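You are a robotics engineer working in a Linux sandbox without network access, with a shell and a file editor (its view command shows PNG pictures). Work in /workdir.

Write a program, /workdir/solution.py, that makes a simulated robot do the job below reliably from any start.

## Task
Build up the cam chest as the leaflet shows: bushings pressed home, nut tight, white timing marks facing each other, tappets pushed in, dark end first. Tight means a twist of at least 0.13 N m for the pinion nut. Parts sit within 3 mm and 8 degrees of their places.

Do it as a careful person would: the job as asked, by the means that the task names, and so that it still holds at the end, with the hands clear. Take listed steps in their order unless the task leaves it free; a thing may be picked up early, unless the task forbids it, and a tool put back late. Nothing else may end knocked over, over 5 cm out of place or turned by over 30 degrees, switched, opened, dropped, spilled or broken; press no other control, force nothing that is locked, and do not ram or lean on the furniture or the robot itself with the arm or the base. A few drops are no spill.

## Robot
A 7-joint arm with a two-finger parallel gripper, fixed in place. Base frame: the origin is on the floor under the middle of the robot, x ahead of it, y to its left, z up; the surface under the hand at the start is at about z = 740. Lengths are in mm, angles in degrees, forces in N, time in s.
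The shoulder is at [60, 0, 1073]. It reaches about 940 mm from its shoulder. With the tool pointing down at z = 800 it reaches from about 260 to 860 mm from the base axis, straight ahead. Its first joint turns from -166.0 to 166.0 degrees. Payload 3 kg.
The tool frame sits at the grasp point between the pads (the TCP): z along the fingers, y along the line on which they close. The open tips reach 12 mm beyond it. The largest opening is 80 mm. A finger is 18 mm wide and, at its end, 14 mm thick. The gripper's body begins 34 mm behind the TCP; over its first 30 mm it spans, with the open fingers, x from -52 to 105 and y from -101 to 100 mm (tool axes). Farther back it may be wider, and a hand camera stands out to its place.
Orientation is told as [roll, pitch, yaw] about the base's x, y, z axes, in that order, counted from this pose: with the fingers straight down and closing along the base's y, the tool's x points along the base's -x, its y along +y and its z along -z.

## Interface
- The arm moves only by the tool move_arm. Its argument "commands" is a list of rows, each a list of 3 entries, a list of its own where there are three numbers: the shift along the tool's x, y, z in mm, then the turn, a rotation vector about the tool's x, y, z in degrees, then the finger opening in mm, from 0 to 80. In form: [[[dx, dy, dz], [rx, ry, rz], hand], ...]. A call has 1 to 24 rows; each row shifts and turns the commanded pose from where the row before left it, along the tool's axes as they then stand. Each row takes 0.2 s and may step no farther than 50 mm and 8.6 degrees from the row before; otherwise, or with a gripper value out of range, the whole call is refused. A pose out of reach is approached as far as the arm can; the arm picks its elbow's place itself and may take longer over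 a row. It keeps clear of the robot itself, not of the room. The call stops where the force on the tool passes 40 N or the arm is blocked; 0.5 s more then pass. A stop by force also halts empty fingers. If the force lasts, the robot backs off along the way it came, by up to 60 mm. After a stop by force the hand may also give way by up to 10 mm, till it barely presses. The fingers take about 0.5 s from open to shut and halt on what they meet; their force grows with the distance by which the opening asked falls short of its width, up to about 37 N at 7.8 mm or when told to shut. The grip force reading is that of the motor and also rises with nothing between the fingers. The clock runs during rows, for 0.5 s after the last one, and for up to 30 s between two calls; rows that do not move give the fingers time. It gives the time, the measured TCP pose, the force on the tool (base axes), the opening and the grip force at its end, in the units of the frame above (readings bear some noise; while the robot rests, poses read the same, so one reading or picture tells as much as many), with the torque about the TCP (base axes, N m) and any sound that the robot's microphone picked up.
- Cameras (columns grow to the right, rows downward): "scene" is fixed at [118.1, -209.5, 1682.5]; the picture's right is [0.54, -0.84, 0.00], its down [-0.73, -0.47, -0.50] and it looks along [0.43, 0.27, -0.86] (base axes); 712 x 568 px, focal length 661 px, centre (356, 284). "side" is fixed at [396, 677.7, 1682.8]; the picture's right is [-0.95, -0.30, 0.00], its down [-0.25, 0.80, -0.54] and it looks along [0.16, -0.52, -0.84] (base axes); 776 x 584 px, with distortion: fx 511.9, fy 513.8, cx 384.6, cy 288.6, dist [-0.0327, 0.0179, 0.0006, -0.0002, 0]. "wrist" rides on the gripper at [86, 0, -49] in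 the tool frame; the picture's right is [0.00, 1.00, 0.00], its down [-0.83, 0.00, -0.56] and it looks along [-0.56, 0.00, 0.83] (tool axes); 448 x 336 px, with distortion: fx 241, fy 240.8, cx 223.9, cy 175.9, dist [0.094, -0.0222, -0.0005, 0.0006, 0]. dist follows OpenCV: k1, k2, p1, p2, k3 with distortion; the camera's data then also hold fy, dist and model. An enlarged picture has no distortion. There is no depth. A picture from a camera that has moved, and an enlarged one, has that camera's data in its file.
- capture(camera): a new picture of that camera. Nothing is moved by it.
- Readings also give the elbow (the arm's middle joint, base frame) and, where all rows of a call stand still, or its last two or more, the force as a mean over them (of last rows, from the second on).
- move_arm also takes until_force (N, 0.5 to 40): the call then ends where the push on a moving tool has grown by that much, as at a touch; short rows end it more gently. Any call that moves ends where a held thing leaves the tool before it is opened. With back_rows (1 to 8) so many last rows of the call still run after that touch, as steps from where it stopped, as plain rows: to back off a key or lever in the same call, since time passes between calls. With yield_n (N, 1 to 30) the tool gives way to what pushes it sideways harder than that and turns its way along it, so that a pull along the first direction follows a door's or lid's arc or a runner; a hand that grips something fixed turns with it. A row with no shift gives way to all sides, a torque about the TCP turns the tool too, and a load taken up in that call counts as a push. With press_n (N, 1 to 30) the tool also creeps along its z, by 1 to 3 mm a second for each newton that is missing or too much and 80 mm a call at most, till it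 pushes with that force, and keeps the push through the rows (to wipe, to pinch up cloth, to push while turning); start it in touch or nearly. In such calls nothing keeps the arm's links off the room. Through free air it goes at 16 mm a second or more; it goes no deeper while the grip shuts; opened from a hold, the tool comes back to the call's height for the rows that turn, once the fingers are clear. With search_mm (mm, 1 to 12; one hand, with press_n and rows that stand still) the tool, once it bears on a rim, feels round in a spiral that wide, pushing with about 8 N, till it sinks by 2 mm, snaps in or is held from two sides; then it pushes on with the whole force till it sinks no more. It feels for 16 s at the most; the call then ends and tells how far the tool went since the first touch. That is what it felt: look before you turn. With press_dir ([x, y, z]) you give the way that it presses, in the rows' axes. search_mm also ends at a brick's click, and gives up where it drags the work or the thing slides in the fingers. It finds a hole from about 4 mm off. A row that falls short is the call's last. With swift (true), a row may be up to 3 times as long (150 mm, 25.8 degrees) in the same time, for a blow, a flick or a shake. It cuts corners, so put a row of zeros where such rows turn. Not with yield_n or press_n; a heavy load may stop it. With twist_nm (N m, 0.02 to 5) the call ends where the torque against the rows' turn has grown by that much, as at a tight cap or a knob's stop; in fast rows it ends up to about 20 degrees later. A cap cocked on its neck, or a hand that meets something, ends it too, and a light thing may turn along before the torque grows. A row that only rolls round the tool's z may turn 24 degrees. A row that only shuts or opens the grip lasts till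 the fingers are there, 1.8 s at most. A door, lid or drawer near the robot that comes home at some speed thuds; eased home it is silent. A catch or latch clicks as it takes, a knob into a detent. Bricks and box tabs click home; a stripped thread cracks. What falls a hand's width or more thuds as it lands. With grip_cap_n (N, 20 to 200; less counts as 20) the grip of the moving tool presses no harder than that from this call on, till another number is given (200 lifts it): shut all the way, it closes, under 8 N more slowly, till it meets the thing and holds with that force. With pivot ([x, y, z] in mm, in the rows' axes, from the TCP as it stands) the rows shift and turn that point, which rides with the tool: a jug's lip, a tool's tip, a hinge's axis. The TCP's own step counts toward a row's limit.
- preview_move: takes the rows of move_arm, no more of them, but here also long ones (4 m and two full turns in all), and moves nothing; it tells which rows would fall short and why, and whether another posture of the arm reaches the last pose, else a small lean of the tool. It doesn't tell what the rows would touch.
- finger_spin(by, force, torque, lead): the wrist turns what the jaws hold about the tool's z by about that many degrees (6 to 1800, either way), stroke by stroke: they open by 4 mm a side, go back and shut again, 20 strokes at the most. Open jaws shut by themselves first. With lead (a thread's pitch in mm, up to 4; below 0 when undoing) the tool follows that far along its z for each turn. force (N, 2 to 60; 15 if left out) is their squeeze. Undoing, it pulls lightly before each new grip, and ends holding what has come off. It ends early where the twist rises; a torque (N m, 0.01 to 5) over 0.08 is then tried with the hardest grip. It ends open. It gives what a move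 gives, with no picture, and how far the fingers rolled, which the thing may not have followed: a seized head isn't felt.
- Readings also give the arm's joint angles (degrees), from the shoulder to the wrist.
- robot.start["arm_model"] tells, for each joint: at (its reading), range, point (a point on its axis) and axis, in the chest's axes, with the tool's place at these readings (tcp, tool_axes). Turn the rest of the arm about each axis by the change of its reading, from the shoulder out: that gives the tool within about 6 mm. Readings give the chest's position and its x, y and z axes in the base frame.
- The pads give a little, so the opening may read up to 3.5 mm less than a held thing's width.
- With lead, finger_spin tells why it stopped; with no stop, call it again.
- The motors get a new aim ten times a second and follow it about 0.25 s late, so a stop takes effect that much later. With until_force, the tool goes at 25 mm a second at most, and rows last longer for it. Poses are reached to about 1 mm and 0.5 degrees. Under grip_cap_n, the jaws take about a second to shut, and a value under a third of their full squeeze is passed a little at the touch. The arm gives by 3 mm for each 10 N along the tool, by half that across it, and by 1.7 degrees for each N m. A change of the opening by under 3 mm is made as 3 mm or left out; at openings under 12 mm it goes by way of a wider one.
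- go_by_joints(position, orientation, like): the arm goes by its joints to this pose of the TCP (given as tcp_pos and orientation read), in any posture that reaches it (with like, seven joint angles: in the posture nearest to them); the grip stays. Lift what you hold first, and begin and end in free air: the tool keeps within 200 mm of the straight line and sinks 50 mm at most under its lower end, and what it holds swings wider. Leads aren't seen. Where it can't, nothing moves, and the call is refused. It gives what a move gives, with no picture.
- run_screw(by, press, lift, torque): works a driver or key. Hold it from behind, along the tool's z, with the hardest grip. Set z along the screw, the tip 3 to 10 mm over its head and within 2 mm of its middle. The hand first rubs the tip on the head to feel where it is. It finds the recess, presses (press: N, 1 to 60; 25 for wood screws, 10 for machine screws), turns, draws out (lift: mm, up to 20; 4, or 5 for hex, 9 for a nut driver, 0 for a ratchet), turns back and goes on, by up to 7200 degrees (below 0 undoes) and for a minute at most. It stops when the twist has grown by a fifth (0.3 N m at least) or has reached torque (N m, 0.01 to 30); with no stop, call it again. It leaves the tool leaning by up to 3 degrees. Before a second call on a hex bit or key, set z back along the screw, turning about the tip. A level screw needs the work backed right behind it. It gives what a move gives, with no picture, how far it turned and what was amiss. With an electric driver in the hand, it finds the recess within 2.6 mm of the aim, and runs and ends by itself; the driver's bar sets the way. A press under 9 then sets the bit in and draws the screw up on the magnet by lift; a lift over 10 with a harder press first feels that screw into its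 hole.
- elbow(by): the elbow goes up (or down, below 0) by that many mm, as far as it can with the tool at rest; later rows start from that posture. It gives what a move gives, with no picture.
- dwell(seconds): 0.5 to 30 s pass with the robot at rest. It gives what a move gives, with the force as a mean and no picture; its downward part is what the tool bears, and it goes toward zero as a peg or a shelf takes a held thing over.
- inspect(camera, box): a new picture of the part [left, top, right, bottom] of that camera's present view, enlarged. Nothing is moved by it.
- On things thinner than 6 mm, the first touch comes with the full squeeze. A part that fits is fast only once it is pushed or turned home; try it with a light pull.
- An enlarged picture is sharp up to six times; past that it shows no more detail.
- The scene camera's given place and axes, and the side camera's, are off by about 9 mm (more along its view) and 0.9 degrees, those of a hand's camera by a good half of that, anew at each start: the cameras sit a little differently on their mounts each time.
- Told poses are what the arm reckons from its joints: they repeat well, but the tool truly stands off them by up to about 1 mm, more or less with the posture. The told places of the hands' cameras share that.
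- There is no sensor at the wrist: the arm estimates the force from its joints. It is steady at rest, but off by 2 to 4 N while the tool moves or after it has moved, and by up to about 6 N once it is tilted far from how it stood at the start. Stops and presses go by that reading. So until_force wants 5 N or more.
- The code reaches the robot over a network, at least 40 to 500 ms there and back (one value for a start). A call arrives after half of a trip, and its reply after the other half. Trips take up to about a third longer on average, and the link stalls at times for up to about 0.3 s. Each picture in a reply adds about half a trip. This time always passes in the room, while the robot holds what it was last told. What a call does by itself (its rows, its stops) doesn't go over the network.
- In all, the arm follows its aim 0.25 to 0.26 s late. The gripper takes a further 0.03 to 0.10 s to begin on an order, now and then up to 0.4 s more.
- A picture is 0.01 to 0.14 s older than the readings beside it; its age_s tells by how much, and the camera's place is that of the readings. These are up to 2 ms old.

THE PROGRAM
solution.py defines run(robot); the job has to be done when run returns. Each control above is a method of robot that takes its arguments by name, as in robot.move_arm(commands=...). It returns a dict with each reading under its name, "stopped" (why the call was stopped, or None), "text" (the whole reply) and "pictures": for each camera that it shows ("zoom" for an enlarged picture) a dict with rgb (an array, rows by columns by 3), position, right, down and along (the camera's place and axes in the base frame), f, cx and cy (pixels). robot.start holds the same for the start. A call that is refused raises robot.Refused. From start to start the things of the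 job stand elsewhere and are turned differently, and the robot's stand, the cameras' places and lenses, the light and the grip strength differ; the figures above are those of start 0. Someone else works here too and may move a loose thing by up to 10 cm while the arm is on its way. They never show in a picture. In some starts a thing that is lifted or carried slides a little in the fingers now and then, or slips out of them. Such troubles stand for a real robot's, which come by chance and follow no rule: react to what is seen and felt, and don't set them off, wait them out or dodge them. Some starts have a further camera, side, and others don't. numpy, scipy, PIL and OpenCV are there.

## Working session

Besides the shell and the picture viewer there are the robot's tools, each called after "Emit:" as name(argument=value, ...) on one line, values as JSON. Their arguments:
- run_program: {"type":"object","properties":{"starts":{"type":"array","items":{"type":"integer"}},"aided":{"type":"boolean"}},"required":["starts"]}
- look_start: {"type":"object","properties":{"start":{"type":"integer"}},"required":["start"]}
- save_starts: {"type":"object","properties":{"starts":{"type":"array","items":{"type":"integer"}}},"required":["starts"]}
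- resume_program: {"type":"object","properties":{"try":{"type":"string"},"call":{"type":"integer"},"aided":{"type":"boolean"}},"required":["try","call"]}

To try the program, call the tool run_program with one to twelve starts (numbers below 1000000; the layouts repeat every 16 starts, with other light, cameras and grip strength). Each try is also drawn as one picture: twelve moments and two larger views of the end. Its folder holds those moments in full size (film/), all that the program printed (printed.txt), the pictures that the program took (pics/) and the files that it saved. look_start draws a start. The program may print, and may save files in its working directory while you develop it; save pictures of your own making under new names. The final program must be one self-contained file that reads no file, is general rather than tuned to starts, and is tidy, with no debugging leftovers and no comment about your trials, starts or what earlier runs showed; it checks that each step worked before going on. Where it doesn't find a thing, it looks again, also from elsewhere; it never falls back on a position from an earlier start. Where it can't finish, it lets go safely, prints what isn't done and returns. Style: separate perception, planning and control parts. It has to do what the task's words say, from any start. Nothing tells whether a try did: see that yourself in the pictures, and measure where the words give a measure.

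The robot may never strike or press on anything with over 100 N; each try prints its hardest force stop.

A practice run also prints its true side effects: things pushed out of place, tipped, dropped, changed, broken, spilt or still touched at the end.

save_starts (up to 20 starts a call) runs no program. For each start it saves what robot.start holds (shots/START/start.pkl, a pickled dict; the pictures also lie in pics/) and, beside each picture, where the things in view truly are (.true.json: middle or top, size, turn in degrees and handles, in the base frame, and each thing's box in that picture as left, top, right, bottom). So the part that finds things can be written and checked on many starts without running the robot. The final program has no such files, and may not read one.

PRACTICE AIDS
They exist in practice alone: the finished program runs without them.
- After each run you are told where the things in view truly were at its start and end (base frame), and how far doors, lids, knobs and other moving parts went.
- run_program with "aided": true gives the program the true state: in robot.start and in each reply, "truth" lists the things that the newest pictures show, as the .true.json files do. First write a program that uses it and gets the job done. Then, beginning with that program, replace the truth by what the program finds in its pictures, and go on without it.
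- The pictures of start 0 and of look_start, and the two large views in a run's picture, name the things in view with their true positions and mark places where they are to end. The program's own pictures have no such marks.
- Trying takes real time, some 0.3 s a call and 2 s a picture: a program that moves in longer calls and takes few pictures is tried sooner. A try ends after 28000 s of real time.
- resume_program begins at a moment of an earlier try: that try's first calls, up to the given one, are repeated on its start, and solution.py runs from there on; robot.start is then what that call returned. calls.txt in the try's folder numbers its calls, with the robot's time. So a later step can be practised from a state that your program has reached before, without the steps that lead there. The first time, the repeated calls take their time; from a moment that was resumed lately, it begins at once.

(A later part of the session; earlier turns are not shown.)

```bash
cd /workdir; cat src/a_geometry.py src/b_drawings.py
```

```text
"""Builds up the cam chest: bushings, worm, pinion, nut, cam gears, shims and tappets.

The file has five parts: geometry, the drawings of the parts, perception, planning and control;
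the job at its end puts them together. Lengths are in mm, angles in degrees, forces in N.
"""
import itertools
from dataclasses import dataclass, field, replace
from functools import cache, cached_property

import cv2
import numpy as np
from scipy import ndimage
from scipy.optimize import least_squares
from scipy.spatial.transform import Rotation

# ======================================================================================
# Geometry
# ======================================================================================

EX, EY, EZ = np.eye(3)
DOWN = np.diag([-1.0, 1.0, -1.0])


def vec(*values):
    return np.array(values, float)


def norm(v):
    return np.linalg.norm(v, axis=-1)


def unit(v):
    v = np.asarray(v, float)
    return v / np.maximum(norm(v), 1e-12)[..., None]


def wrap(angle, period=360.0):
    return (angle + period / 2) % period - period / 2


def heading(v):
    return float(np.degrees(np.arctan2(v[1], v[0])))


def level(angle):
    """The level unit vector with that heading."""
    a = np.radians(angle)
    return np.stack([np.cos(a), np.sin(a), np.zeros_like(a)], -1)


def angle_between(a, b):
    return float(np.degrees(np.arccos(np.clip(unit(a) @ unit(b), -1, 1))))


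def turn(rotvec):
    """The matrix of a rotation vector in degrees."""
    return cv2.Rodrigues(np.radians(np.asarray(rotvec, float)))[0]


def turn_of(matrix):
    return Rotation.from_matrix(matrix).as_rotvec(degrees=True)


def yawed(angle):
    return turn(angle * EZ)


def swing(a, b):
    """The smallest rotation that takes direction a to direction b."""
    axis = np.cross(a, b)
    if norm(axis) < 1e-9:
        axis = np.cross(a, EX if abs(a[0]) < 0.9 else EY)
    return turn(unit(axis) * angle_between(a, b))


class Pose:
    """A place p and axes R (as columns)."""

    def __init__(self, p=(0, 0, 0), R=np.eye(3)):
        self.p, self.R = np.array(p, float), np.array(R, float)

    def __matmul__(self, other):
        if isinstance(other, Pose):
            return Pose(self @ other.p, self.R @ other.R)
        return np.asarray(other, float) @ self.R.T + self.p

    def inverse(self):
        return Pose(-self.p @ self.R, self.R.T)

    def local(self, points):
        return (np.asarray(points, float) - self.p) @ self.R

    def shifted(self, by):
        return Pose(self.p + by, self.R)

    def raised(self, by):
        return self.shifted(by * EZ)

    def turned(self, rotation, about):
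        return Pose(about + rotation @ (self.p - about), rotation @ self.R)

    def towards(self, other, share):
        return Pose(self.p + share * (other.p - self.p),
                    self.R @ turn(share * turn_of(self.R.T @ other.R)))

    @property
    def axis(self):
        return self.R[:, 2]

    @property
    def yaw(self):
        return heading(swing(self.axis, EZ) @ self.R[:, 0])


def hand_down(place, yaw):
    """The tool's pose with the fingers straight down."""
    return Pose(place, yawed(yaw) @ DOWN)


class Kinematics:
    """The arm's joints, for choosing poses that it reaches with its elbow up."""

    STRETCHED = 38.0

    def __init__(self, start):
        model = start["arm_model"]
        chest = Pose(start["chest position"], np.array(start["chest axes"]).T)
        self.at = np.array(model["at"], float)
        self.low, self.high = np.array(model["range"], float).T
        self.points = chest @ model["point"]
        self.axes = unit(np.array(model["axis"]) @ chest.R.T)
        self.tool = chest @ Pose(model["tcp"], Rotation.from_matrix(np.array(model["tool_axes"]).T).as_matrix())
        self.shoulder, self.wrist = self.points[0], self.tool.local(self.points[5])
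        self.span = norm(self.forward(vec(0, 0, 0, self.STRETCHED, 0, 0, 0))[1][5] - self.shoulder)

    def forward(self, joints):
        """The tool's pose, and a point and the direction of each joint's axis."""
        R, p = np.eye(3), np.zeros(3)
        points, axes = np.empty((7, 3)), np.empty((7, 3))
        for i, change in enumerate(joints - self.at):
            points[i], axes[i] = R @ self.points[i] + p, R @ self.axes[i]
            R = R @ turn(self.axes[i] * change)
            p = points[i] - R @ self.points[i]
        return Pose(p, R) @ self.tool, points, axes

    def is_too_far(self, pose):
        """Whether the wrist would be out of reach, however the last joint were turned."""
        shoulder = pose.local(self.shoulder)
        return np.hypot(norm(shoulder[:2]) - norm(self.wrist[:2]), shoulder[2] - self.wrist[2]) > self.span

    def solve(self, pose, seed=None):
        """Joint angles for a pose: the nearest to a seed, else with the elbow up. None if out of reach."""
        pull = vec(0, 0, 0.5, 0, 0.05, 0, 0) if seed is None else np.zeros(7)
        if seed is None:
            bearing = heading(pose.p - 200 * pose.axis - self.shoulder)
            roll = heading(swing(pose.axis, -EZ) @ -pose.R[:, 0])
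            seed = vec(bearing, 20, 0, 115, 0, 45, bearing - roll)
        joints = np.array(seed, float)
        for count in range(24):
            now, points, axes = self.forward(joints)
            error = np.r_[(pose.p - now.p) / 300, cv2.Rodrigues(pose.R @ now.R.T)[0].ravel()]
            if norm(error) < 3e-4:
                middle = (self.low + self.high) / 2
                return middle + wrap(joints - middle)
            J = np.c_[np.cross(axes, now.p - points) / 300, axes].T
            wish = -np.radians(joints) * pull * (count < 8)
            step = np.degrees(wish + J.T @ np.linalg.solve(J @ J.T + 1e-4 * np.eye(6), error - J @ wish))
            joints += step * min(1.0, 25 / np.abs(step).max())
        return None

    def margin(self, joints):
        """Degrees left to the nearest joint stop or to a stretched elbow."""
        if joints is None:
            return -np.inf
        return min((joints - self.low).min(), (self.high - joints).min(), joints[3] - self.STRETCHED)


# ======================================================================================
# Drawings: the measures of the chest and the parts, and the edges that a camera sees of them
# ======================================================================================

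def ring(centre, radius, ex=EX, ey=EY, spacing=1.5):
    """Points and tangents along a circle, as an array (n, 2, 3)."""
    count = max(12, int(2 * np.pi * radius / spacing))
    a = ((np.arange(count) + 0.5) * 2 * np.pi / count)[:, None]
    return np.stack([centre + radius * (np.cos(a) * ex + np.sin(a) * ey), np.cos(a) * ey - np.sin(a) * ex], 1)


def stroke(a, b, spacing=1.5):
    """Points and tangents along a straight edge."""
    a, b = np.asarray(a, float), np.asarray(b, float)
    count = max(2, int(norm(b - a) / spacing))
    share = ((np.arange(count) + 1) / (count + 1))[:, None]
    return np.stack([a + share * (b - a), np.tile(unit(b - a), (count, 1))], 1)


def polygon(corners, spacing=1.5):
    return np.vstack([stroke(corners[i - 1], corners[i], spacing) for i in range(len(corners))])


def placed(edges, pose):
    return np.stack([pose @ edges[:, 0], edges[:, 1] @ pose.R.T], 1)


class Box:
    """A solid box between two corners, given in some frame."""

    def __init__(self, low, high, frame=Pose()):
        low, high = np.array(low, float), np.array(high, float)
        self.frame, self.half = frame @ Pose((low + high) / 2), np.abs(high - low) / 2

    def moved(self, pose):
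        return Box(-self.half, self.half, pose @ self.frame)

    def as_prism(self):
        """A frame, half the sides of a box, and how far its upright sides are rounded outward."""
        return self.frame, self.half, 0.0

    def distance(self, points):
        over = np.abs(self.frame.local(points)) - self.half
        return norm(np.maximum(over, 0)) + np.minimum(over.max(-1), 0)

    def hides(self, points, eye, grow=0.0):
        """Which points the box hides from the eye."""
        start = self.frame.local(points)
        way = self.frame.local(eye) - start + 1e-9
        a, b = (-self.half - grow - start) / way, (self.half + grow - start) / way
        enter, leave = np.minimum(a, b).max(-1), np.maximum(a, b).min(-1)
        return (enter < leave) & (leave > 0) & (enter < 1)

    def skin(self, spacing):
        """Points all over the box's faces."""
        steps = [np.linspace(-h, h, int(np.ceil(2 * h / spacing)) + 1) for h in self.half]
        grid = np.stack(np.meshgrid(*steps), -1).reshape(-1, 3)
        return self.frame @ grid[(np.abs(grid) > self.half - 1e-6).any(1)]


class Tube:
    """A cylinder round the z axis of some frame. It can be seen through its bore, but not reached through."""

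    def __init__(self, radius, low, high, bore=0.0, frame=Pose()):
        self.radius, self.low, self.high, self.bore, self.frame = radius, low, high, bore, frame

    def moved(self, pose):
        return Tube(self.radius, self.low, self.high, self.bore, pose @ self.frame)

    def as_prism(self):
        return self.frame @ Pose((self.low + self.high) / 2 * EZ), (self.high - self.low) / 2 * EZ, self.radius

    def distance(self, points):
        local = self.frame.local(points)
        out = norm(local[..., :2]) - self.radius
        over = np.maximum(self.low - local[..., 2], local[..., 2] - self.high)
        return np.hypot(np.maximum(out, 0), np.maximum(over, 0)) + np.minimum(np.maximum(out, over), 0)

    def hides(self, points, eye, grow=0.0):
        start = self.frame.local(points)
        way = self.frame.local(eye) - start + 1e-9
        ends = np.clip((vec(self.low - grow, self.high + grow) - start[:, 2:]) / way[:, 2:], 0, 1)
        enter, leave = ends.min(1), ends.max(1)
        nearest = np.clip(-(start * way)[:, :2].sum(1) / (way * way)[:, :2].sum(1), enter, leave)
        radii = norm(start[:, :2] + np.stack([nearest, enter, leave])[..., None] * way[:, :2])
        return (enter < leave) & (radii[0] < self.radius + grow) & (radii.max(0) > self.bore - grow)

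    def skin(self, spacing):
        levels = np.linspace(self.low, self.high, int(np.ceil((self.high - self.low) / spacing)) + 1)
        return self.frame @ np.vstack([ring(z * EZ, self.radius, spacing=spacing)[:, 0] for z in levels])


class Obstacles:
    """Boxes and tubes, stacked for measuring many distances at once."""

    def __init__(self, solids):
        frames, self.halves, self.radii = zip(*(solid.as_prism() for solid in solids))
        self.places, self.axes = np.array([f.p for f in frames]), np.array([f.R for f in frames])
        self.halves, self.radii = np.array(self.halves), np.array(self.radii)

    def distances(self, points, chosen=slice(None)):
        """An array (solids, points)."""
        over = (np.abs((points - self.places[chosen, None]) @ self.axes[chosen]) - self.halves[chosen, None]).clip(0)
        return np.hypot((np.hypot(over[..., 0], over[..., 1]) - self.radii[chosen, None]).clip(0), over[..., 2])

    def gaps(self, points, within=40):
        """The gaps between a cloud of points and the solids near it."""
        middle = points.mean(0, keepdims=True)
        near = self.distances(middle)[:, 0] < norm(points - middle).max() + within
        return self.distances(points, near).min(1)


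def unhidden(edges, eye, solids, grow=0.0):
    for solid in solids:
        edges = edges[~solid.hides(edges[:, 0], eye, grow)]
    return edges


def rectangle(low, high, height, spacing=1.5):
    return polygon([(low[0], low[1], height), (high[0], low[1], height),
                    (high[0], high[1], height), (low[0], high[1], height)], spacing)


def around(edges, angles):
    """Copies of the edges, turned about z."""
    return np.vstack([placed(edges, Pose(R=yawed(angle))) for angle in angles])


class Chest:
    """The cam chest. Its frame lies on the bench between the two middle bores, x towards the leaflet."""

    FLOOR, WALL_TOP, BLOCK_TOP, PLATE_TOP = 40.0, 66.5, 75.05, 12.6
    GUIDE_HEIGHT, GUIDE_INNER, GUIDE_OUTER = 56.9, 36.0, 60.0
    SEATS = {
        "red": Pose((21.32, 79.31, 0), yawed(-22.5)),
        "yellow": Pose((0, 27.85, 0), yawed(-22.5)),
        "green": Pose((0, -27.85, 0), yawed(22.5)),
        "blue": Pose((21.32, -79.31, 0), yawed(22.5)),
    }
    SHAFT = vec(41.36, 20.57, 0)
    SPACE = Box((-70, -140, FLOOR - 3), (110, 140, 150))
    BOSSES = [(21.32, -137.2), (68.25, -113.35), (103.35, 20.55), (68.25, 113.35), (21.32, 137.2)]
    WALL = [(-12, -123), (10, -133), (36, -131), (57, -120), (72, -98), (99, 9), (98, 35), (69, 106), (55, 122),
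            (35, 132), (10, 133), (-12, 123)]

    def __init__(self):
        self.patches = {name: seat @ vec(-48, 0, self.BLOCK_TOP) for name, seat in self.SEATS.items()}
        self.solids = [Box((-self.GUIDE_OUTER, -24 * side, 0), (-self.GUIDE_INNER, 80 * side, self.BLOCK_TOP),
                           self.SEATS[name]) for name, side in (("yellow", 1), ("green", -1))]
        for a, b in itertools.pairwise(np.array(self.WALL, float)):
            frame = Pose((*a, 0), yawed(heading(b - a)))
            self.solids.append(Box((-1, -5, 0), (norm(b - a) + 1, 4, self.WALL_TOP), frame))
        self.solids += [Tube(7, 0, self.WALL_TOP, frame=Pose((x, y, 0))) for x, y in self.BOSSES]
        self.solids += [tube.moved(Pose(self.SHAFT)) for tube in SHAFT.solids]
        self.screens = [*self.solids, Box((-20, -110, 0), (60, 110, self.FLOOR - 1.5))]
        self.solids += [Box((-75, -149, 0), (115, 149, self.PLATE_TOP)), Box((-58, -40, 0), (85, 40, self.FLOOR)),
                        Box((-20, -110, 0), (60, 110, self.FLOOR))]
        self.solids += [Tube(7, 0, 17.5, frame=Pose((x, y, 0))) for x in (-62, 103) for y in (-137, 137)]
        patch = rectangle((-55, -7), (-41, 7), self.BLOCK_TOP)
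        self.middle = vec(0, 0, 0)
        self.lines = np.vstack([placed(patch, seat) for seat in self.SEATS.values()]
                               + [ring(vec(x, y, self.WALL_TOP), 2.45, spacing=0.5) for x, y in self.BOSSES])

    def edges(self, eye):
        return np.vstack([self.lines, ring(self.SHAFT + SHAFT.length * EZ, 2.95, spacing=0.5)])


@dataclass(eq=False)
class Kind:
    """A sort of part. All are round: z runs along the axis, up from the end that goes in first.

    A part that is fitted and timed has the chest's x and y axes. Rests: the tilts with which it can be put down, the best
    first. Odd tilts: further ones with which it may be found.
    """

    name: str
    solids: list
    rings: list
    flanks: list
    face: tuple
    details: np.ndarray = field(default_factory=lambda: np.zeros((0, 2, 3)))
    spins: tuple = (0,)
    rests: tuple = (0,)
    odd_tilts: tuple = ()
    colour: str = ""
    marks: tuple = ()
    mark_radii: tuple = ()
    reversible: bool = False

    def __post_init__(self):
        self.length = max(tube.high for tube in self.solids)
        self.radius = max(tube.radius for tube in self.solids)
        self.middle, self.tilts = self.length / 2 * EZ, self.rests + self.odd_tilts
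        self.lines = np.vstack([self.details] + [ring(z * EZ, radius) for radius, z in self.rings])

    def edges(self, eye):
        """The edges and outlines that can be seen from there."""
        lines = [self.lines]
        for radius, low, high in self.flanks:
            aside = np.degrees(np.arccos(min(1.0, radius / (norm(eye[:2]) + 1e-9))))
            if angle_between(eye - self.middle, EZ * np.sign(eye[2])) > 20:
                lines += [stroke(foot + low * EZ, foot + high * EZ) for foot in radius * level(heading(eye) + vec(aside, -aside))]
        return unhidden(np.vstack(lines), eye, self.solids, -0.15)

    def lowest(self, R):
        """The height of the part's lowest point over its origin when it has these axes."""
        return min(z * R[2, 2] - tube.radius * norm(R[:2, 2]) for tube in self.solids for z in (tube.low, tube.high))


class Pinion(Kind):
    """Its teeth are too dark to show more than their outline."""

    PITCH = 360 / 11
    TEETH = around(np.vstack([stroke((16.15, 0, 0), (16.15, 0, 10))]
                             + [stroke((12, 2.05 * side, 5 + 3.9 * end), (16.15, 0.15 * side, 5 + 4.7 * end), 1.1)
                                for side in (1, -1) for end in (1, -1)]), 170 + PITCH * np.arange(11))

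    def edges(self, eye):
        points = self.TEETH[:, 0]
        x, y, z = (points + unit(eye - points) * np.sinh(np.linspace(-2.6, 2.6, 32))[:, None, None] * 4).T
        rim = np.interp(np.abs(wrap(np.degrees(np.arctan2(y, x)) - 170, self.PITCH)), (0, 3.5, 11), (15.8, 14.6, 10.2))
        return np.vstack([super().edges(eye), self.TEETH[~((np.hypot(x, y) < rim) & (np.abs(z - 5) < 4.2)).any(1)]])


@dataclass(eq=False)
class Thing:
    """A part or a fixture, where it is, and how well the pictures bear that out."""

    kind: object
    pose: Pose
    support: float = 1.0

    @property
    def middle(self):
        return self.pose @ self.kind.middle

    @property
    def solids(self):
        return [solid.moved(self.pose) for solid in self.kind.solids]

    def ways_round(self):
        """The part itself and, if its ends are alike, the same part counted from its other end; the more upright first."""
        reversed_part = replace(self, pose=self.pose @ Pose(self.kind.length * EZ, turn(180 * EX)))
        return sorted([self, reversed_part], key=lambda way: -way.pose.axis[2]) if self.kind.reversible else [self]


def cam_gear(colour, marks):
    return Kind(f"{colour} cam gear",
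                solids=[Tube(7.15, 0, 17), Tube(12.5, 17, 35), Tube(24.3, 40, 50), Tube(29.5, 42, 47), Tube(8.05, 50, 70.1),
                       Tube(6.9, 70.1, 72.1)],
                rings=[(7.15, 1.5), (24.3, 40), (24.2, 49.9), (19.52, 50), (8.02, 50), (8.02, 70), (6.16, 72.05)],
                flanks=[(7.15, 1.5, 17), (8.05, 50, 70)], face=(13, 50),
                details=around(rectangle((15.5, -2.15), (24.87, 2.15), 50.27), marks),
                rests=(0, 60), odd_tilts=(35, 135, 85), colour=colour, marks=marks, mark_radii=(17, 18.5, 21, 23))


SHAFT = Kind("shaft", solids=[Tube(7, 0, 78.5), Tube(4, 78.5, 92.3), Tube(2.95, 92.3, 94.4)],
             rings=[(2.95, 94.4)], flanks=[(4, 82, 92)], face=(2, 94.4),
             details=polygon([(4.9, -5.05, 40), (4.9, 5.05, 40), (4.9, 5.05, 78.6), (4.9, -5.05, 78.6)]))
GEARS = {"yellow": cam_gear("yellow", (-90, -10, 67.5)), "red": cam_gear("red", (-112.5,)),
         "green": cam_gear("green", (90, -67.5)), "blue": cam_gear("blue", (112.5,))}
BUSHING = Kind("bushing", solids=[Tube(9.85, 0, 11.6, 7.28), Tube(12.85, 11.6, 18.65, 7.28), Tube(12.85, 18.65, 20, 8.44)],
               rings=[(7.28, 0), (9.8, 0.9), (12.85, 11.65), (12.8, 20), (8.44, 20), (7.28, 18.65)],
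               flanks=[(9.85, 0.9, 11.6), (12.85, 11.6, 20)], face=(10.7, 20),
               rests=(0, 78), odd_tilts=(180, 30, 150), colour="bronze")
WORM = Kind("worm", solids=[Tube(11.9, 0, 31, 8.4), Tube(13.2, 7, 24, 8.4)],
            rings=[(8.33, 0.1), (11.85, 0.1), (11.85, 30.9), (8.33, 30.9), (7.37, 29.8), (7.37, 1.2)],
            flanks=[(11.9, 0, 5), (11.9, 26, 31)], face=(10.1, 31),
            rests=(0, 90), odd_tilts=(22, 68), colour="steel", reversible=True)
PINION = Pinion("pinion", solids=[Tube(10.4, 0, 10, 7.5), Tube(16, 1.5, 8.5, 7.5)], rings=[(10.41, 0), (10.41, 10)],
                flanks=[], face=(9, 10),
                details=np.vstack([around(rectangle((7.94, -1.13), (15.73, 1.13), 10.2, 1.0), [170]),
                                   *(stroke((4.8, -5.8, z), (4.8, 5.8, z)) for z in (0, 10)),
                                   [edge for z in (0, 10) for edge in ring(z * EZ, 7.53) if edge[0, 0] < 4.8]]),
                spins=(0, 11, 22), rests=(0, 90), odd_tilts=(180, 25, 155), colour="steel",
                marks=(170,), mark_radii=(9, 11, 13, 14.5))
NUT = Kind("nut", solids=[Tube(8.2, 0, 11, 4.7), Tube(9.45, 5, 6, 8.2)], rings=[(4.76, 0), (4.76, 11)], flanks=[],
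           face=(6.5, 11), details=np.vstack([polygon(9.45 * level(np.arange(6) * 60.0) + z * EZ) for z in (0, 11)]),
           spins=(0, 15, 30, 45), rests=(0, 90), odd_tilts=(30, 60), colour="steel", reversible=True)
SHIM = Kind("shim", solids=[Tube(13.39, 0, 3, 9.1)], rings=[(13.36, 0), (9.06, 0), (13.36, 3), (9.06, 3)], flanks=[],
            face=(11.2, 3), odd_tilts=(20, 45, 70), colour="brass", reversible=True)
TAPPET = Kind("tappet", solids=[Tube(7.5, 0, 8.7), Tube(9.75, 8.7, 66)],
              rings=[(7.5, 1.9), (9.65, 8.9), (9.7, 50), (9.7, 53), (9.62, 65)],
              flanks=[(7.5, 2, 8), (9.75, 8.7, 65)], face=(5, 66), rests=(90,), odd_tilts=(70, 110))


class Fixture:
    """Something that stands on the bench and must be left alone. Its outlines are level; its slots hold parts of one kind."""

    def __init__(self, name, solids, outlines, more=(), load=None, slots=()):
        self.name, self.solids, self.outlines, self.load, self.slots = name, solids, outlines, load, slots
        self.lines, self.middle = np.vstack([*outlines, *more]), vec(0, 0, 0)

    def edges(self, eye):
        return np.vstack([self.lines, *(placed(self.load.edges(slot.local(eye)), slot) for slot in self.slots)])


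def tray(name, size, pegs=(), holes=(), rests=(), outlines=(), **load):
    corner, height = vec(*size[:2]) / 2, size[2]
    solids = [Box((*-corner, 0), (*corner, height)), *rests] + [Tube(r, 0, top, frame=Pose((0, y, 0))) for y, r, top in pegs]
    plate = np.vstack([rectangle(-corner, corner, height, 3)] + [ring(vec(x, y, height), 7.6) for x, y in holes])
    return Fixture(name, solids, [plate, *outlines], [ring(vec(0, y, top), r, spacing=0.7) for y, r, top in pegs], **load)


def leaflet():
    card = Pose((0, 0, 4.3), turn(28.4 * EY))
    sides = [placed(stroke((0, y, 0), (0, y, 200), 3), card) for y in (-210, 210)]
    return Fixture("leaflet", [Box((0, -211, -4), (6, 211, 300), card), Box((0, -211, 0), (160, 211, 6))],
                   [placed(stroke((0, -210, 0), (0, 210, 0), 3), card)], sides)


ROW = (-69, -23, 23, 69)
LEAFLET = leaflet()
TRAYS = [
    tray("tappet tray", (70, 190, 7.8), rests=[Box((x - 4, y - 9, 0), (x + 4, y + 9, 22)) for x in (-20, 20) for y in ROW],
         outlines=[np.vstack([rectangle((-33, y - 9.7), (24.3, y + 9.7), 27, 3) for y in ROW])],
         load=TAPPET, slots=[Pose((33, y, 27), turn(-90 * EY)) for y in ROW]),
    tray("shim tray", (45, 190, 7.8), rests=[Box((-13, y - 9, 0), (13, y + 9, 15.7)) for y in ROW],
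         outlines=[np.vstack([ring(vec(0, y, 19), 13.4, spacing=2) for y in ROW])],
         load=SHIM, slots=[Pose((0, y, 15.7)) for y in ROW]),
    tray("gear tray", (140, 150, 21.8), holes=itertools.product((-40, 40), (-45, 45))),
    tray("bushing tray", (50, 190, 7.8), pegs=[(y, 4.3, 15) for y in ROW]),
    tray("worm tray", (50, 190, 7.8), pegs=[(65, 3.4, 19), (0, 2.3, 15)]),
]
NEEDED = {**dict.fromkeys(GEARS.values(), 1), BUSHING: 4, WORM: 1, NUT: 1, PINION: 1, SHIM: 4, TAPPET: 4}

TOLD_CAMERA = Pose((86, 0, -48.7), np.array([[0, 1, 0], [-0.8268, 0, -0.5625], [-0.5625, 0, 0.8268]]).T)
FINGER_TIP = 12.0
HAND_BODY = [Box((-18, -101, -64), (18, 101, -34)), Box((-32, -103, -104), (32, 103, -64)),
             Box((-52, -18, -86), (-28, 18, -46)), Box((32, -14, -104), (100, 14, -68)),
             Box((-15, -13, -33), (15, 13, -4), TOLD_CAMERA)]


def finger_boxes(opening):
    """The two fingers in the tool's frame: each is thin at its end and thicker at its root."""
    half = opening / 2
    return [box for side in (1, -1) for box in (
        Box((-9, side * half, -7), (9, side * (half + 14.5), FINGER_TIP)),
        Box((-10, side * half, -14), (10, side * (half + 19.5), -7)),
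        Box((-10.5, side * (half + 5), -34), (10.5, side * (half + 26), -14)))]
```

```bash
cd /workdir; sed -n 1,330p src/c_perception.py
```

```text
# ======================================================================================
# Perception
# ======================================================================================

class Mount:
    """How the hand camera truly sits, counted from its told place, and how it renders grey."""

    def __init__(self):
        self.error = Pose()
        self.white = np.float32([1, 0.85, 0.71])


def grain_of(image, strictness=1.0):
    """Each pixel's edge as a complex number: twice the direction across it, and a length from 0 (none) to 1."""
    across, down = (cv2.Sobel(image, cv2.CV_32F, *order, scale=1 / 8) for order in ((1, 0), (0, 1)))

    def total(product):
        return cv2.transform(product, np.ones((1, 3), np.float32))

    xx, yy, xy = total(across * across), total(down * down), total(across * down)
    faint = strictness * (1.5 + 0.02 * np.sqrt(total(image * image)))
    grain = (xx - yy + 2j * xy) / (xx + yy + faint ** 2 + 0.3 * cv2.blur(xx + yy, (5, 5)))
    grain[[0, -1]] = grain[:, [0, -1]] = 0
    return grain.astype(np.complex64)


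class View:
    """One undistorted picture of the hand camera."""

    def __init__(self, picture, mount, opening):
        self.rgb = np.asarray(picture["rgb"], np.uint8)
        axes = np.array([picture["right"], picture["down"], picture["along"]], float).T
        self.told = Pose(picture["position"], Rotation.from_matrix(axes).as_matrix())
        self.mount = mount
        self.f = float(picture["f"])
        self.centre = vec(picture["cx"], picture["cy"]) - 0.5
        self.size = vec(self.rgb.shape[1], self.rgb.shape[0])
        self.tool = self.told @ TOLD_CAMERA.inverse()
        self.fingers = [box.moved(self.tool) for box in finger_boxes(opening)]

    @cached_property
    def smooth(self):
        return cv2.GaussianBlur(self.rgb.astype(np.float32), (0, 0), 0.8)

    @cached_property
    def grain(self):
        return grain_of(self.smooth) * self.clear_of(self.fingers)

    def clear_of(self, solids):
        """A mask of the pixels that show none of these solids."""
        coarse = np.stack(np.meshgrid(*(np.arange(1.5, n, 4) for n in self.size)), -1)
        points = (self.camera.p + 1000 * self.rays(coarse)).reshape(-1, 3)
        hidden = np.any([solid.hides(points, self.camera.p, 1) for solid in solids], 0).reshape(coarse.shape[:2])
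        return cv2.resize(hidden.astype(np.float32), self.rgb.shape[1::-1]) == 0

    @property
    def camera(self):
        return self.told @ self.mount.error

    def project(self, points):
        local = self.camera.local(points)
        return self.centre + self.f * local[..., :2] / np.maximum(local[..., 2:], 1.0)

    def shows(self, pixels, border=3):
        return ((pixels >= border) & (pixels <= self.size - 1 - border)).all(-1)

    def scale(self, point):
        """Pixels per mm at that point."""
        return self.f / max(self.camera.local(point)[2], 1.0)

    def rays(self, pixels):
        flat = (np.asarray(pixels, float) - self.centre) / self.f
        return np.concatenate([flat, np.ones_like(flat[..., :1])], -1) @ self.camera.R.T

    def onto_level(self, pixels, height):
        eye, rays = self.camera.p, self.rays(pixels)
        return eye + rays * (height - eye[2]) / np.minimum(rays[..., 2:], -1e-3)

    def sees(self, point, border=3, screens=()):
        return bool(self.shows(self.project(point), border)
                    and not any(solid.hides(point[None], self.camera.p)[0] for solid in [*self.fingers, *screens]))

    def agreement(self, pixels, normals, shifts):
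        """How well the picture's grain follows these edges, for each shift of them: about 0 by chance, 1 at best."""
        stride = vec(1, self.size[0])
        grain = self.grain.take((np.rint(pixels) @ stride).astype(int) + (np.rint(shifts) @ stride).astype(int)[:, None], mode="clip")
        wanted = (normals[:, 0] - 1j * normals[:, 1]) ** 2
        wanted -= wanted.sum() / max(len(wanted), 1)
        return (grain @ wanted.astype(np.complex64)).real / max(np.abs(wanted).sum(), 30)

    def sample(self, pixels):
        """The colours at an array (rows, columns, 2) of pixels."""
        return cv2.remap(self.smooth, pixels.astype(np.float32), None, cv2.INTER_LINEAR, borderMode=cv2.BORDER_REPLICATE)

    def trace(self, shape, pose, screens=()):
        """The shape's visible edges: their points, their pixels and their normals in the picture."""
        eye = self.camera.p
        edges = unhidden(placed(shape.edges(pose.local(eye)), pose), eye, [*self.fingers, *screens], 0.7)
        pixels = self.project(edges[:, 0])
        along = unit(self.project(edges[:, 0] + 0.05 * edges[:, 1]) - pixels)
        keep = self.shows(pixels)
        return edges[keep, 0], pixels[keep], along[keep, ::-1] * (-1, 1)

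    def nearest_edges(self, pixels, normals, reach):
        """Along each normal, the offset of the likeliest edge within about `reach` pixels, and a weight for it."""
        step = 0.5 if reach < 3 else 1.0
        offsets = np.arange(-np.ceil(2.5 * reach + 2), np.ceil(2.5 * reach + 2) + 0.1, step)
        line = pixels[:, None] + offsets[:, None] * normals[:, None]
        aside = 1.5 * normals[:, None, ::-1] * (-1, 1)
        left, middle, right = self.sample(line - aside), self.sample(line), self.sample(line + aside)
        profile = (left + middle + right) / 3
        across = norm(profile[:, 2:] - profile[:, :-2]) / (2 * step)
        along = norm(right - left)[:, 1:-1] / 3
        faint = 2.0 + 0.025 * norm(profile[:, 1:-1])
        strength = across ** 2 / (across ** 2 + 3 * along ** 2 + faint ** 2)
        peak = (across[:, 1:-1] >= across[:, :-2]) & (across[:, 1:-1] > across[:, 2:])
        weights = peak * strength[:, 1:-1] * np.exp(-0.5 * (offsets[2:-2] / reach) ** 2)
        rows, best = np.arange(len(pixels)), weights.argmax(1)
        a, b, c = (across[rows, best + k] for k in range(3))
        return offsets[best + 2] + 0.5 * step * np.clip((a - c) / np.minimum(a - 2 * b + c, -1e-6), -1, 1), weights[rows, best]

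    def misfit(self, shape, pose, reach, screens=()):
        """Edge points, the directions in which the picture would shift them, by how many mm, and weights."""
        points, pixels, normals = self.trace(shape, pose, screens)
        if len(points) == 0:
            return np.zeros((0, 3)), np.zeros((0, 3)), np.zeros(0), np.zeros(0)
        camera = self.camera
        scales = self.f / camera.local(points)[:, 2]
        offsets, weights = self.nearest_edges(pixels, normals, max(0.9, reach * scales.mean()))
        depthward = -((pixels - self.centre) * normals).sum(1) / self.f
        return points, np.c_[normals, depthward] @ camera.R.T, offsets / scales, weights


def motion_rows(points, directions, about):
    """How far a shift (mm) and a turn (degrees) about a point carry each point along its direction."""
    return np.c_[directions, np.radians(np.cross(points - about, directions))]


def fit_pose(shape, pose, views, reaches, freedom, screens=(), about=None):
    """Moves a shape onto the edges in the views. Freedom: how far it may shift and turn in each axis of the frame `about`.

    Gives the pose and its support: the share of the edges that the pictures bear out, in the direction where it is least.
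    """
    middle, size = pose @ shape.middle, norm(shape.lines[:, 0] - shape.middle).max()
    about = about or Pose(middle)
    before = [[solid for solid in screens if solid.hides(middle[None], view.camera.p, size)[0]] for view in views]
    stiffness = np.diag(1 / np.maximum(np.array(freedom, float), 1e-4) ** 2)
    moved = np.zeros(6)
    for reach in reaches:
        misfits = [view.misfit(shape, pose, reach, solids) for view, solids in zip(views, before)]
        if sum(len(misfit[0]) for misfit in misfits) < 10:
            return pose, 0.0
        points, directions, gaps, weights = map(np.concatenate, zip(*misfits))
        rows = motion_rows(about.local(points), directions @ about.R, moved[:3])
        weighted = rows.T * weights / (3 * reach) ** 2
        step = np.linalg.solve(weighted @ rows + stiffness, weighted @ gaps - stiffness @ moved)
        pose = pose.turned(turn(about.R @ step[3:]), about @ moved[:3]).shifted(about.R @ step[:3])
        moved += step
    shares = np.linalg.solve(directions.T @ directions + np.eye(3), directions.T * weights @ directions + weights.mean() * np.eye(3))
    return pose, float(np.linalg.eigvals(shares).real.min()) * min(1, len(points) / 40)


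def calibrate_roughly(chest, pose, sightings, mount):
    """Makes the chest's poses as spotted in single views agree, by moving the camera's mount."""
    marks = np.array([*chest.patches.values(), *(vec(x, y, chest.WALL_TOP) for x, y in chest.BOSSES)])
    seen = [(view, view.project(spotted @ marks)) for view, spotted in sightings]

    def unpack(x):
        mount.error = Pose(x[4:7], turn(x[7:]))
        return Pose(pose.p + x[:3], yawed(x[3]) @ pose.R)

    def misses(x):
        points = unpack(x) @ marks
        return np.concatenate([(view.project(points) - pixels).ravel() for view, pixels in seen]
                              + [x / vec(20, 20, 10, 5, 8, 8, 8, 0.7, 0.7, 0.7)])

    return unpack(least_squares(misses, np.zeros(10), loss="soft_l1").x)


def calibrate(chest, pose, views, mount):
    """Fits the chest's pose and the camera's mount together to views from several sides."""
    stiffness = np.diag(1 / vec(20, 20, 5, 1e-3, 1e-3, 5, 8, 8, 8, 1, 1, 1) ** 2)
    support = 0.0
    for reach in (2, 1.5, 1, 1, 0.7, 0.5, 0.4, 0.4):
        rows, gaps, weights = [], [], []
        for view in views:
            points, directions, gap, weight = view.misfit(chest, pose, reach)
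            camera = view.camera
            rows.append(np.c_[motion_rows(points, directions, pose.p),
                              -motion_rows(camera.local(points), directions @ camera.R, 0)])
            gaps.append(gap)
            weights.append(weight)
        rows, gaps, weights = np.vstack(rows), np.concatenate(gaps), np.concatenate(weights)
        weighted = rows.T * weights / (3 * reach) ** 2
        step = np.linalg.solve(weighted @ rows + stiffness, weighted @ gaps)
        pose = pose.turned(turn(step[3:6]), pose.p).shifted(step[:3])
        mount.error = mount.error @ Pose(step[6:9], turn(step[9:]))
        support = float(weights.mean())
    return pose, support


PAINTS = ("red", "yellow", "green", "blue")
COLOURS = {
    "red": ((-16, 16), (0.4, 1)), "yellow": ((38, 64), (0.45, 1)), "green": ((80, 165), (0.22, 1)), "blue": ((195, 255), (0.3, 1)),
    "bronze": ((15, 41), (0.42, 1)), "brass": ((39, 70), (0.3, 1)), "steel": ((0, 360), (0, 0.42)),
}


def colour_mask(rgb, name):
    """Where an image has that colour's range of hue and saturation."""
    hue, saturation, value = cv2.split(cv2.cvtColor(np.asarray(rgb, np.float32) / 255, cv2.COLOR_RGB2HSV))
    (low, high), (palest, deepest) = COLOURS[name]
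    return ((hue - low) % 360 <= high - low) & (saturation >= palest) & (saturation <= deepest) & (value > 0.06)


def colour_spots(view, name, height, smallest, largest):
    """Where spots of that colour and area (in square mm) would lie at that height."""
    _, _, stats, middles = cv2.connectedComponentsWithStats(colour_mask(view.smooth / view.mount.white, name).astype(np.uint8))
    spots = view.onto_level(middles[1:], height)
    return [spot for spot, area in zip(spots, stats[1:, cv2.CC_STAT_AREA])
            if smallest < area / view.scale(spot) ** 2 < largest]


def spot_chest(chest, view, bench):
    """The chest's rough pose from the pattern of its four coloured patches, or None."""
    spots = {name: colour_spots(view, name, bench + chest.BLOCK_TOP, 40, 450) for name in PAINTS}
    best, best_count = None, 2.2
    for first, second in itertools.combinations(PAINTS, 2):
        span = chest.patches[second] - chest.patches[first]
        for a, b in itertools.product(spots[first], spots[second]):
            if abs(norm(b - a) / norm(span) - 1) < 0.12:
                R = yawed(heading(b - a) - heading(span))
                pose = Pose((a + b) / 2 - R @ (chest.patches[first] + span / 2), R)
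                count = sum(np.exp(-(norm(np.array(spots[name]) - pose @ patch).min() / 14) ** 2)
                            for name, patch in chest.patches.items() if spots[name])
                if count > best_count:
                    best, best_count = pose, count
    if best is None:
        return None
    pose, support = fit_pose(chest, best, [view], (5, 4, 3, 2, 1.5, 1, 1), (20, 20, 20, 0, 0, 5))
    return pose if support > 0.28 else None


def guess_chest(overview, bench):
    """A first guess at the chest: on the bench where the fixed camera looks."""
    eye, gaze = np.array(overview["position"]), np.array(overview["along"])
    place = eye + gaze * (bench - eye[2]) / gaze[2]
    return Thing(Chest(), Pose(place, yawed(heading(place))))


def grain_map(views, frame, low, high, height, cell):
    """The views' mean grain on a level plane: columns run along the frame's x, rows along its y."""
    size = tuple(np.ceil((np.array(high) - low) / cell).astype(int).tolist())
    total, count = np.zeros(size[::-1], np.complex64), np.full(size[::-1], 0.5, np.float32)
    for view in views:
        camera = view.camera
        plane = np.c_[cell * camera.R.T @ frame.R[:, :2], camera.local(frame @ vec(*low, height))]
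        to_picture = np.r_[view.f * plane[:2] + np.outer(view.centre, plane[2]), plane[2:]]
        flags = cv2.INTER_LINEAR | cv2.WARP_INVERSE_MAP
        seen = cv2.erode(cv2.warpPerspective(view.clear_of(view.fingers).astype(np.uint8), to_picture, size, flags=flags), None)
        left, top, width, depth = cv2.boundingRect(seen)
        if min(width, depth) > 5:
            part = np.s_[top:top + depth, left:left + width]
            total[part] += seen[part] * grain_of(cv2.warpPerspective(view.smooth, to_picture, size, flags=flags)[part])
            count += seen
    return total / count


def find_fixture(fixture, views, frame, low, high, yaws, taken=()):
    """A fixture where it is likeliest between two corners of a frame on the bench, away from those taken."""
    cell, reach = 2.0, int(norm(fixture.outlines[0][:, 0, :2]).max() / 2) + 2
    grains = [grain_map(views, frame, low, high, outline[0, 0, 2], cell) for outline in fixture.outlines]
    grain = cv2.copyMakeBorder(np.dstack(grains).view(np.float32), *[reach] * 4, cv2.BORDER_CONSTANT)
    best = best_yaw = 0
    for yaw in yaws:
        stencil = np.zeros((2 * reach + 1, 2 * reach + 1, len(grains)), np.complex64)
        for layer, outline in enumerate(fixture.outlines):
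            points, tangents = placed(outline, Pose(R=yawed(yaw))).transpose(1, 2, 0)
            columns, rows = np.rint(points[:2] / cell).astype(int) + reach
            np.add.at(stencil, (rows, columns, layer), (tangents[1] - 1j * tangents[0]) ** 2 / len(outline))
        score = cv2.matchTemplate(grain, stencil.view(np.float32), cv2.TM_CCORR)
        best, best_yaw = np.maximum(score, best), np.where(score > best, yaw, best_yaw)
    poses = [frame @ Pose((*(low + cell * pixel), 0), yawed(best_yaw[pixel[1], pixel[0]] + flip))
             for pixel in peaks(best, 12, 0.05) for flip in (0, 180)]
    poses = [pose for pose in poses if all(other.solids[0].distance(pose.p) > 15 for other in taken)]

    def best_fit(starts):
        fits = []
        for pose in starts:
            near = [view for view in views if view.shows(view.project(pose @ fixture.lines[::10, 0])).mean() > 0.2]
            fits.append(Thing(fixture, *fit_pose(fixture, pose, near, (3, 2, 1, 1), (8, 8, 0, 0, 0, 3))))
        return max(fits, key=lambda fit: fit.support)

    rough = best_fit([pose @ Pose(y * EY) for pose in poses[:6] or [frame] for y in (0, -9, 9, -18, 18)]).pose
    return best_fit([rough @ Pose((x, y, 0)) for x, y in itertools.product((0, -8, 8), repeat=2)])


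def peaks(score, spacing, least):
    """The pixels with the highest scores, best first, no two nearer than the spacing."""
    score, found = score.astype(np.float32), []
    while (best := cv2.minMaxLoc(score))[1] > least:
        found.append(best[3])
        cv2.circle(score, best[3], int(spacing), least - 1, -1)
    return np.array(found, int).reshape(-1, 2)


def busy_spots(view, height, known):
    """Pixels round which edges of all directions gather, as at a small part, away from the known solids."""
    scale = view.scale(view.onto_level(view.size / 2, height))
    clear = view.clear_of([*known, *view.fingers])
    grain = grain_of(view.smooth, 2.0)
    grain *= np.abs(grain) * clear
    real, imaginary, size = cv2.split(cv2.GaussianBlur(np.dstack([grain.real, grain.imag, np.abs(grain)]), (0, 0), 7 * scale))
    busy = size - np.hypot(real, imaginary)
    return peaks(busy * (busy > 0.85 * ndimage.maximum_filter(busy, int(9 * scale))), 16 * scale, 0.045)


def spots_round(view, place, radius):
    """Evenly spread pixels within about that many mm of a place."""
    steps = np.arange(-radius, radius + 1, 20)
    pixels = view.project(place) + view.scale(place) * np.array(list(itertools.product(steps, steps)))
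    return pixels[view.shows(pixels)]


def spin_by_marks(kind, pose, views, screens=()):
    """Turns a gear about its axis till its white marks lie where the views show them. Also gives how plain they are."""
    angles = np.arange(360.0)
    spots = (np.array(kind.mark_radii)[:, None, None] * level(angles) + (kind.face[1] + 0.3) * EZ).reshape(-1, 3)
```

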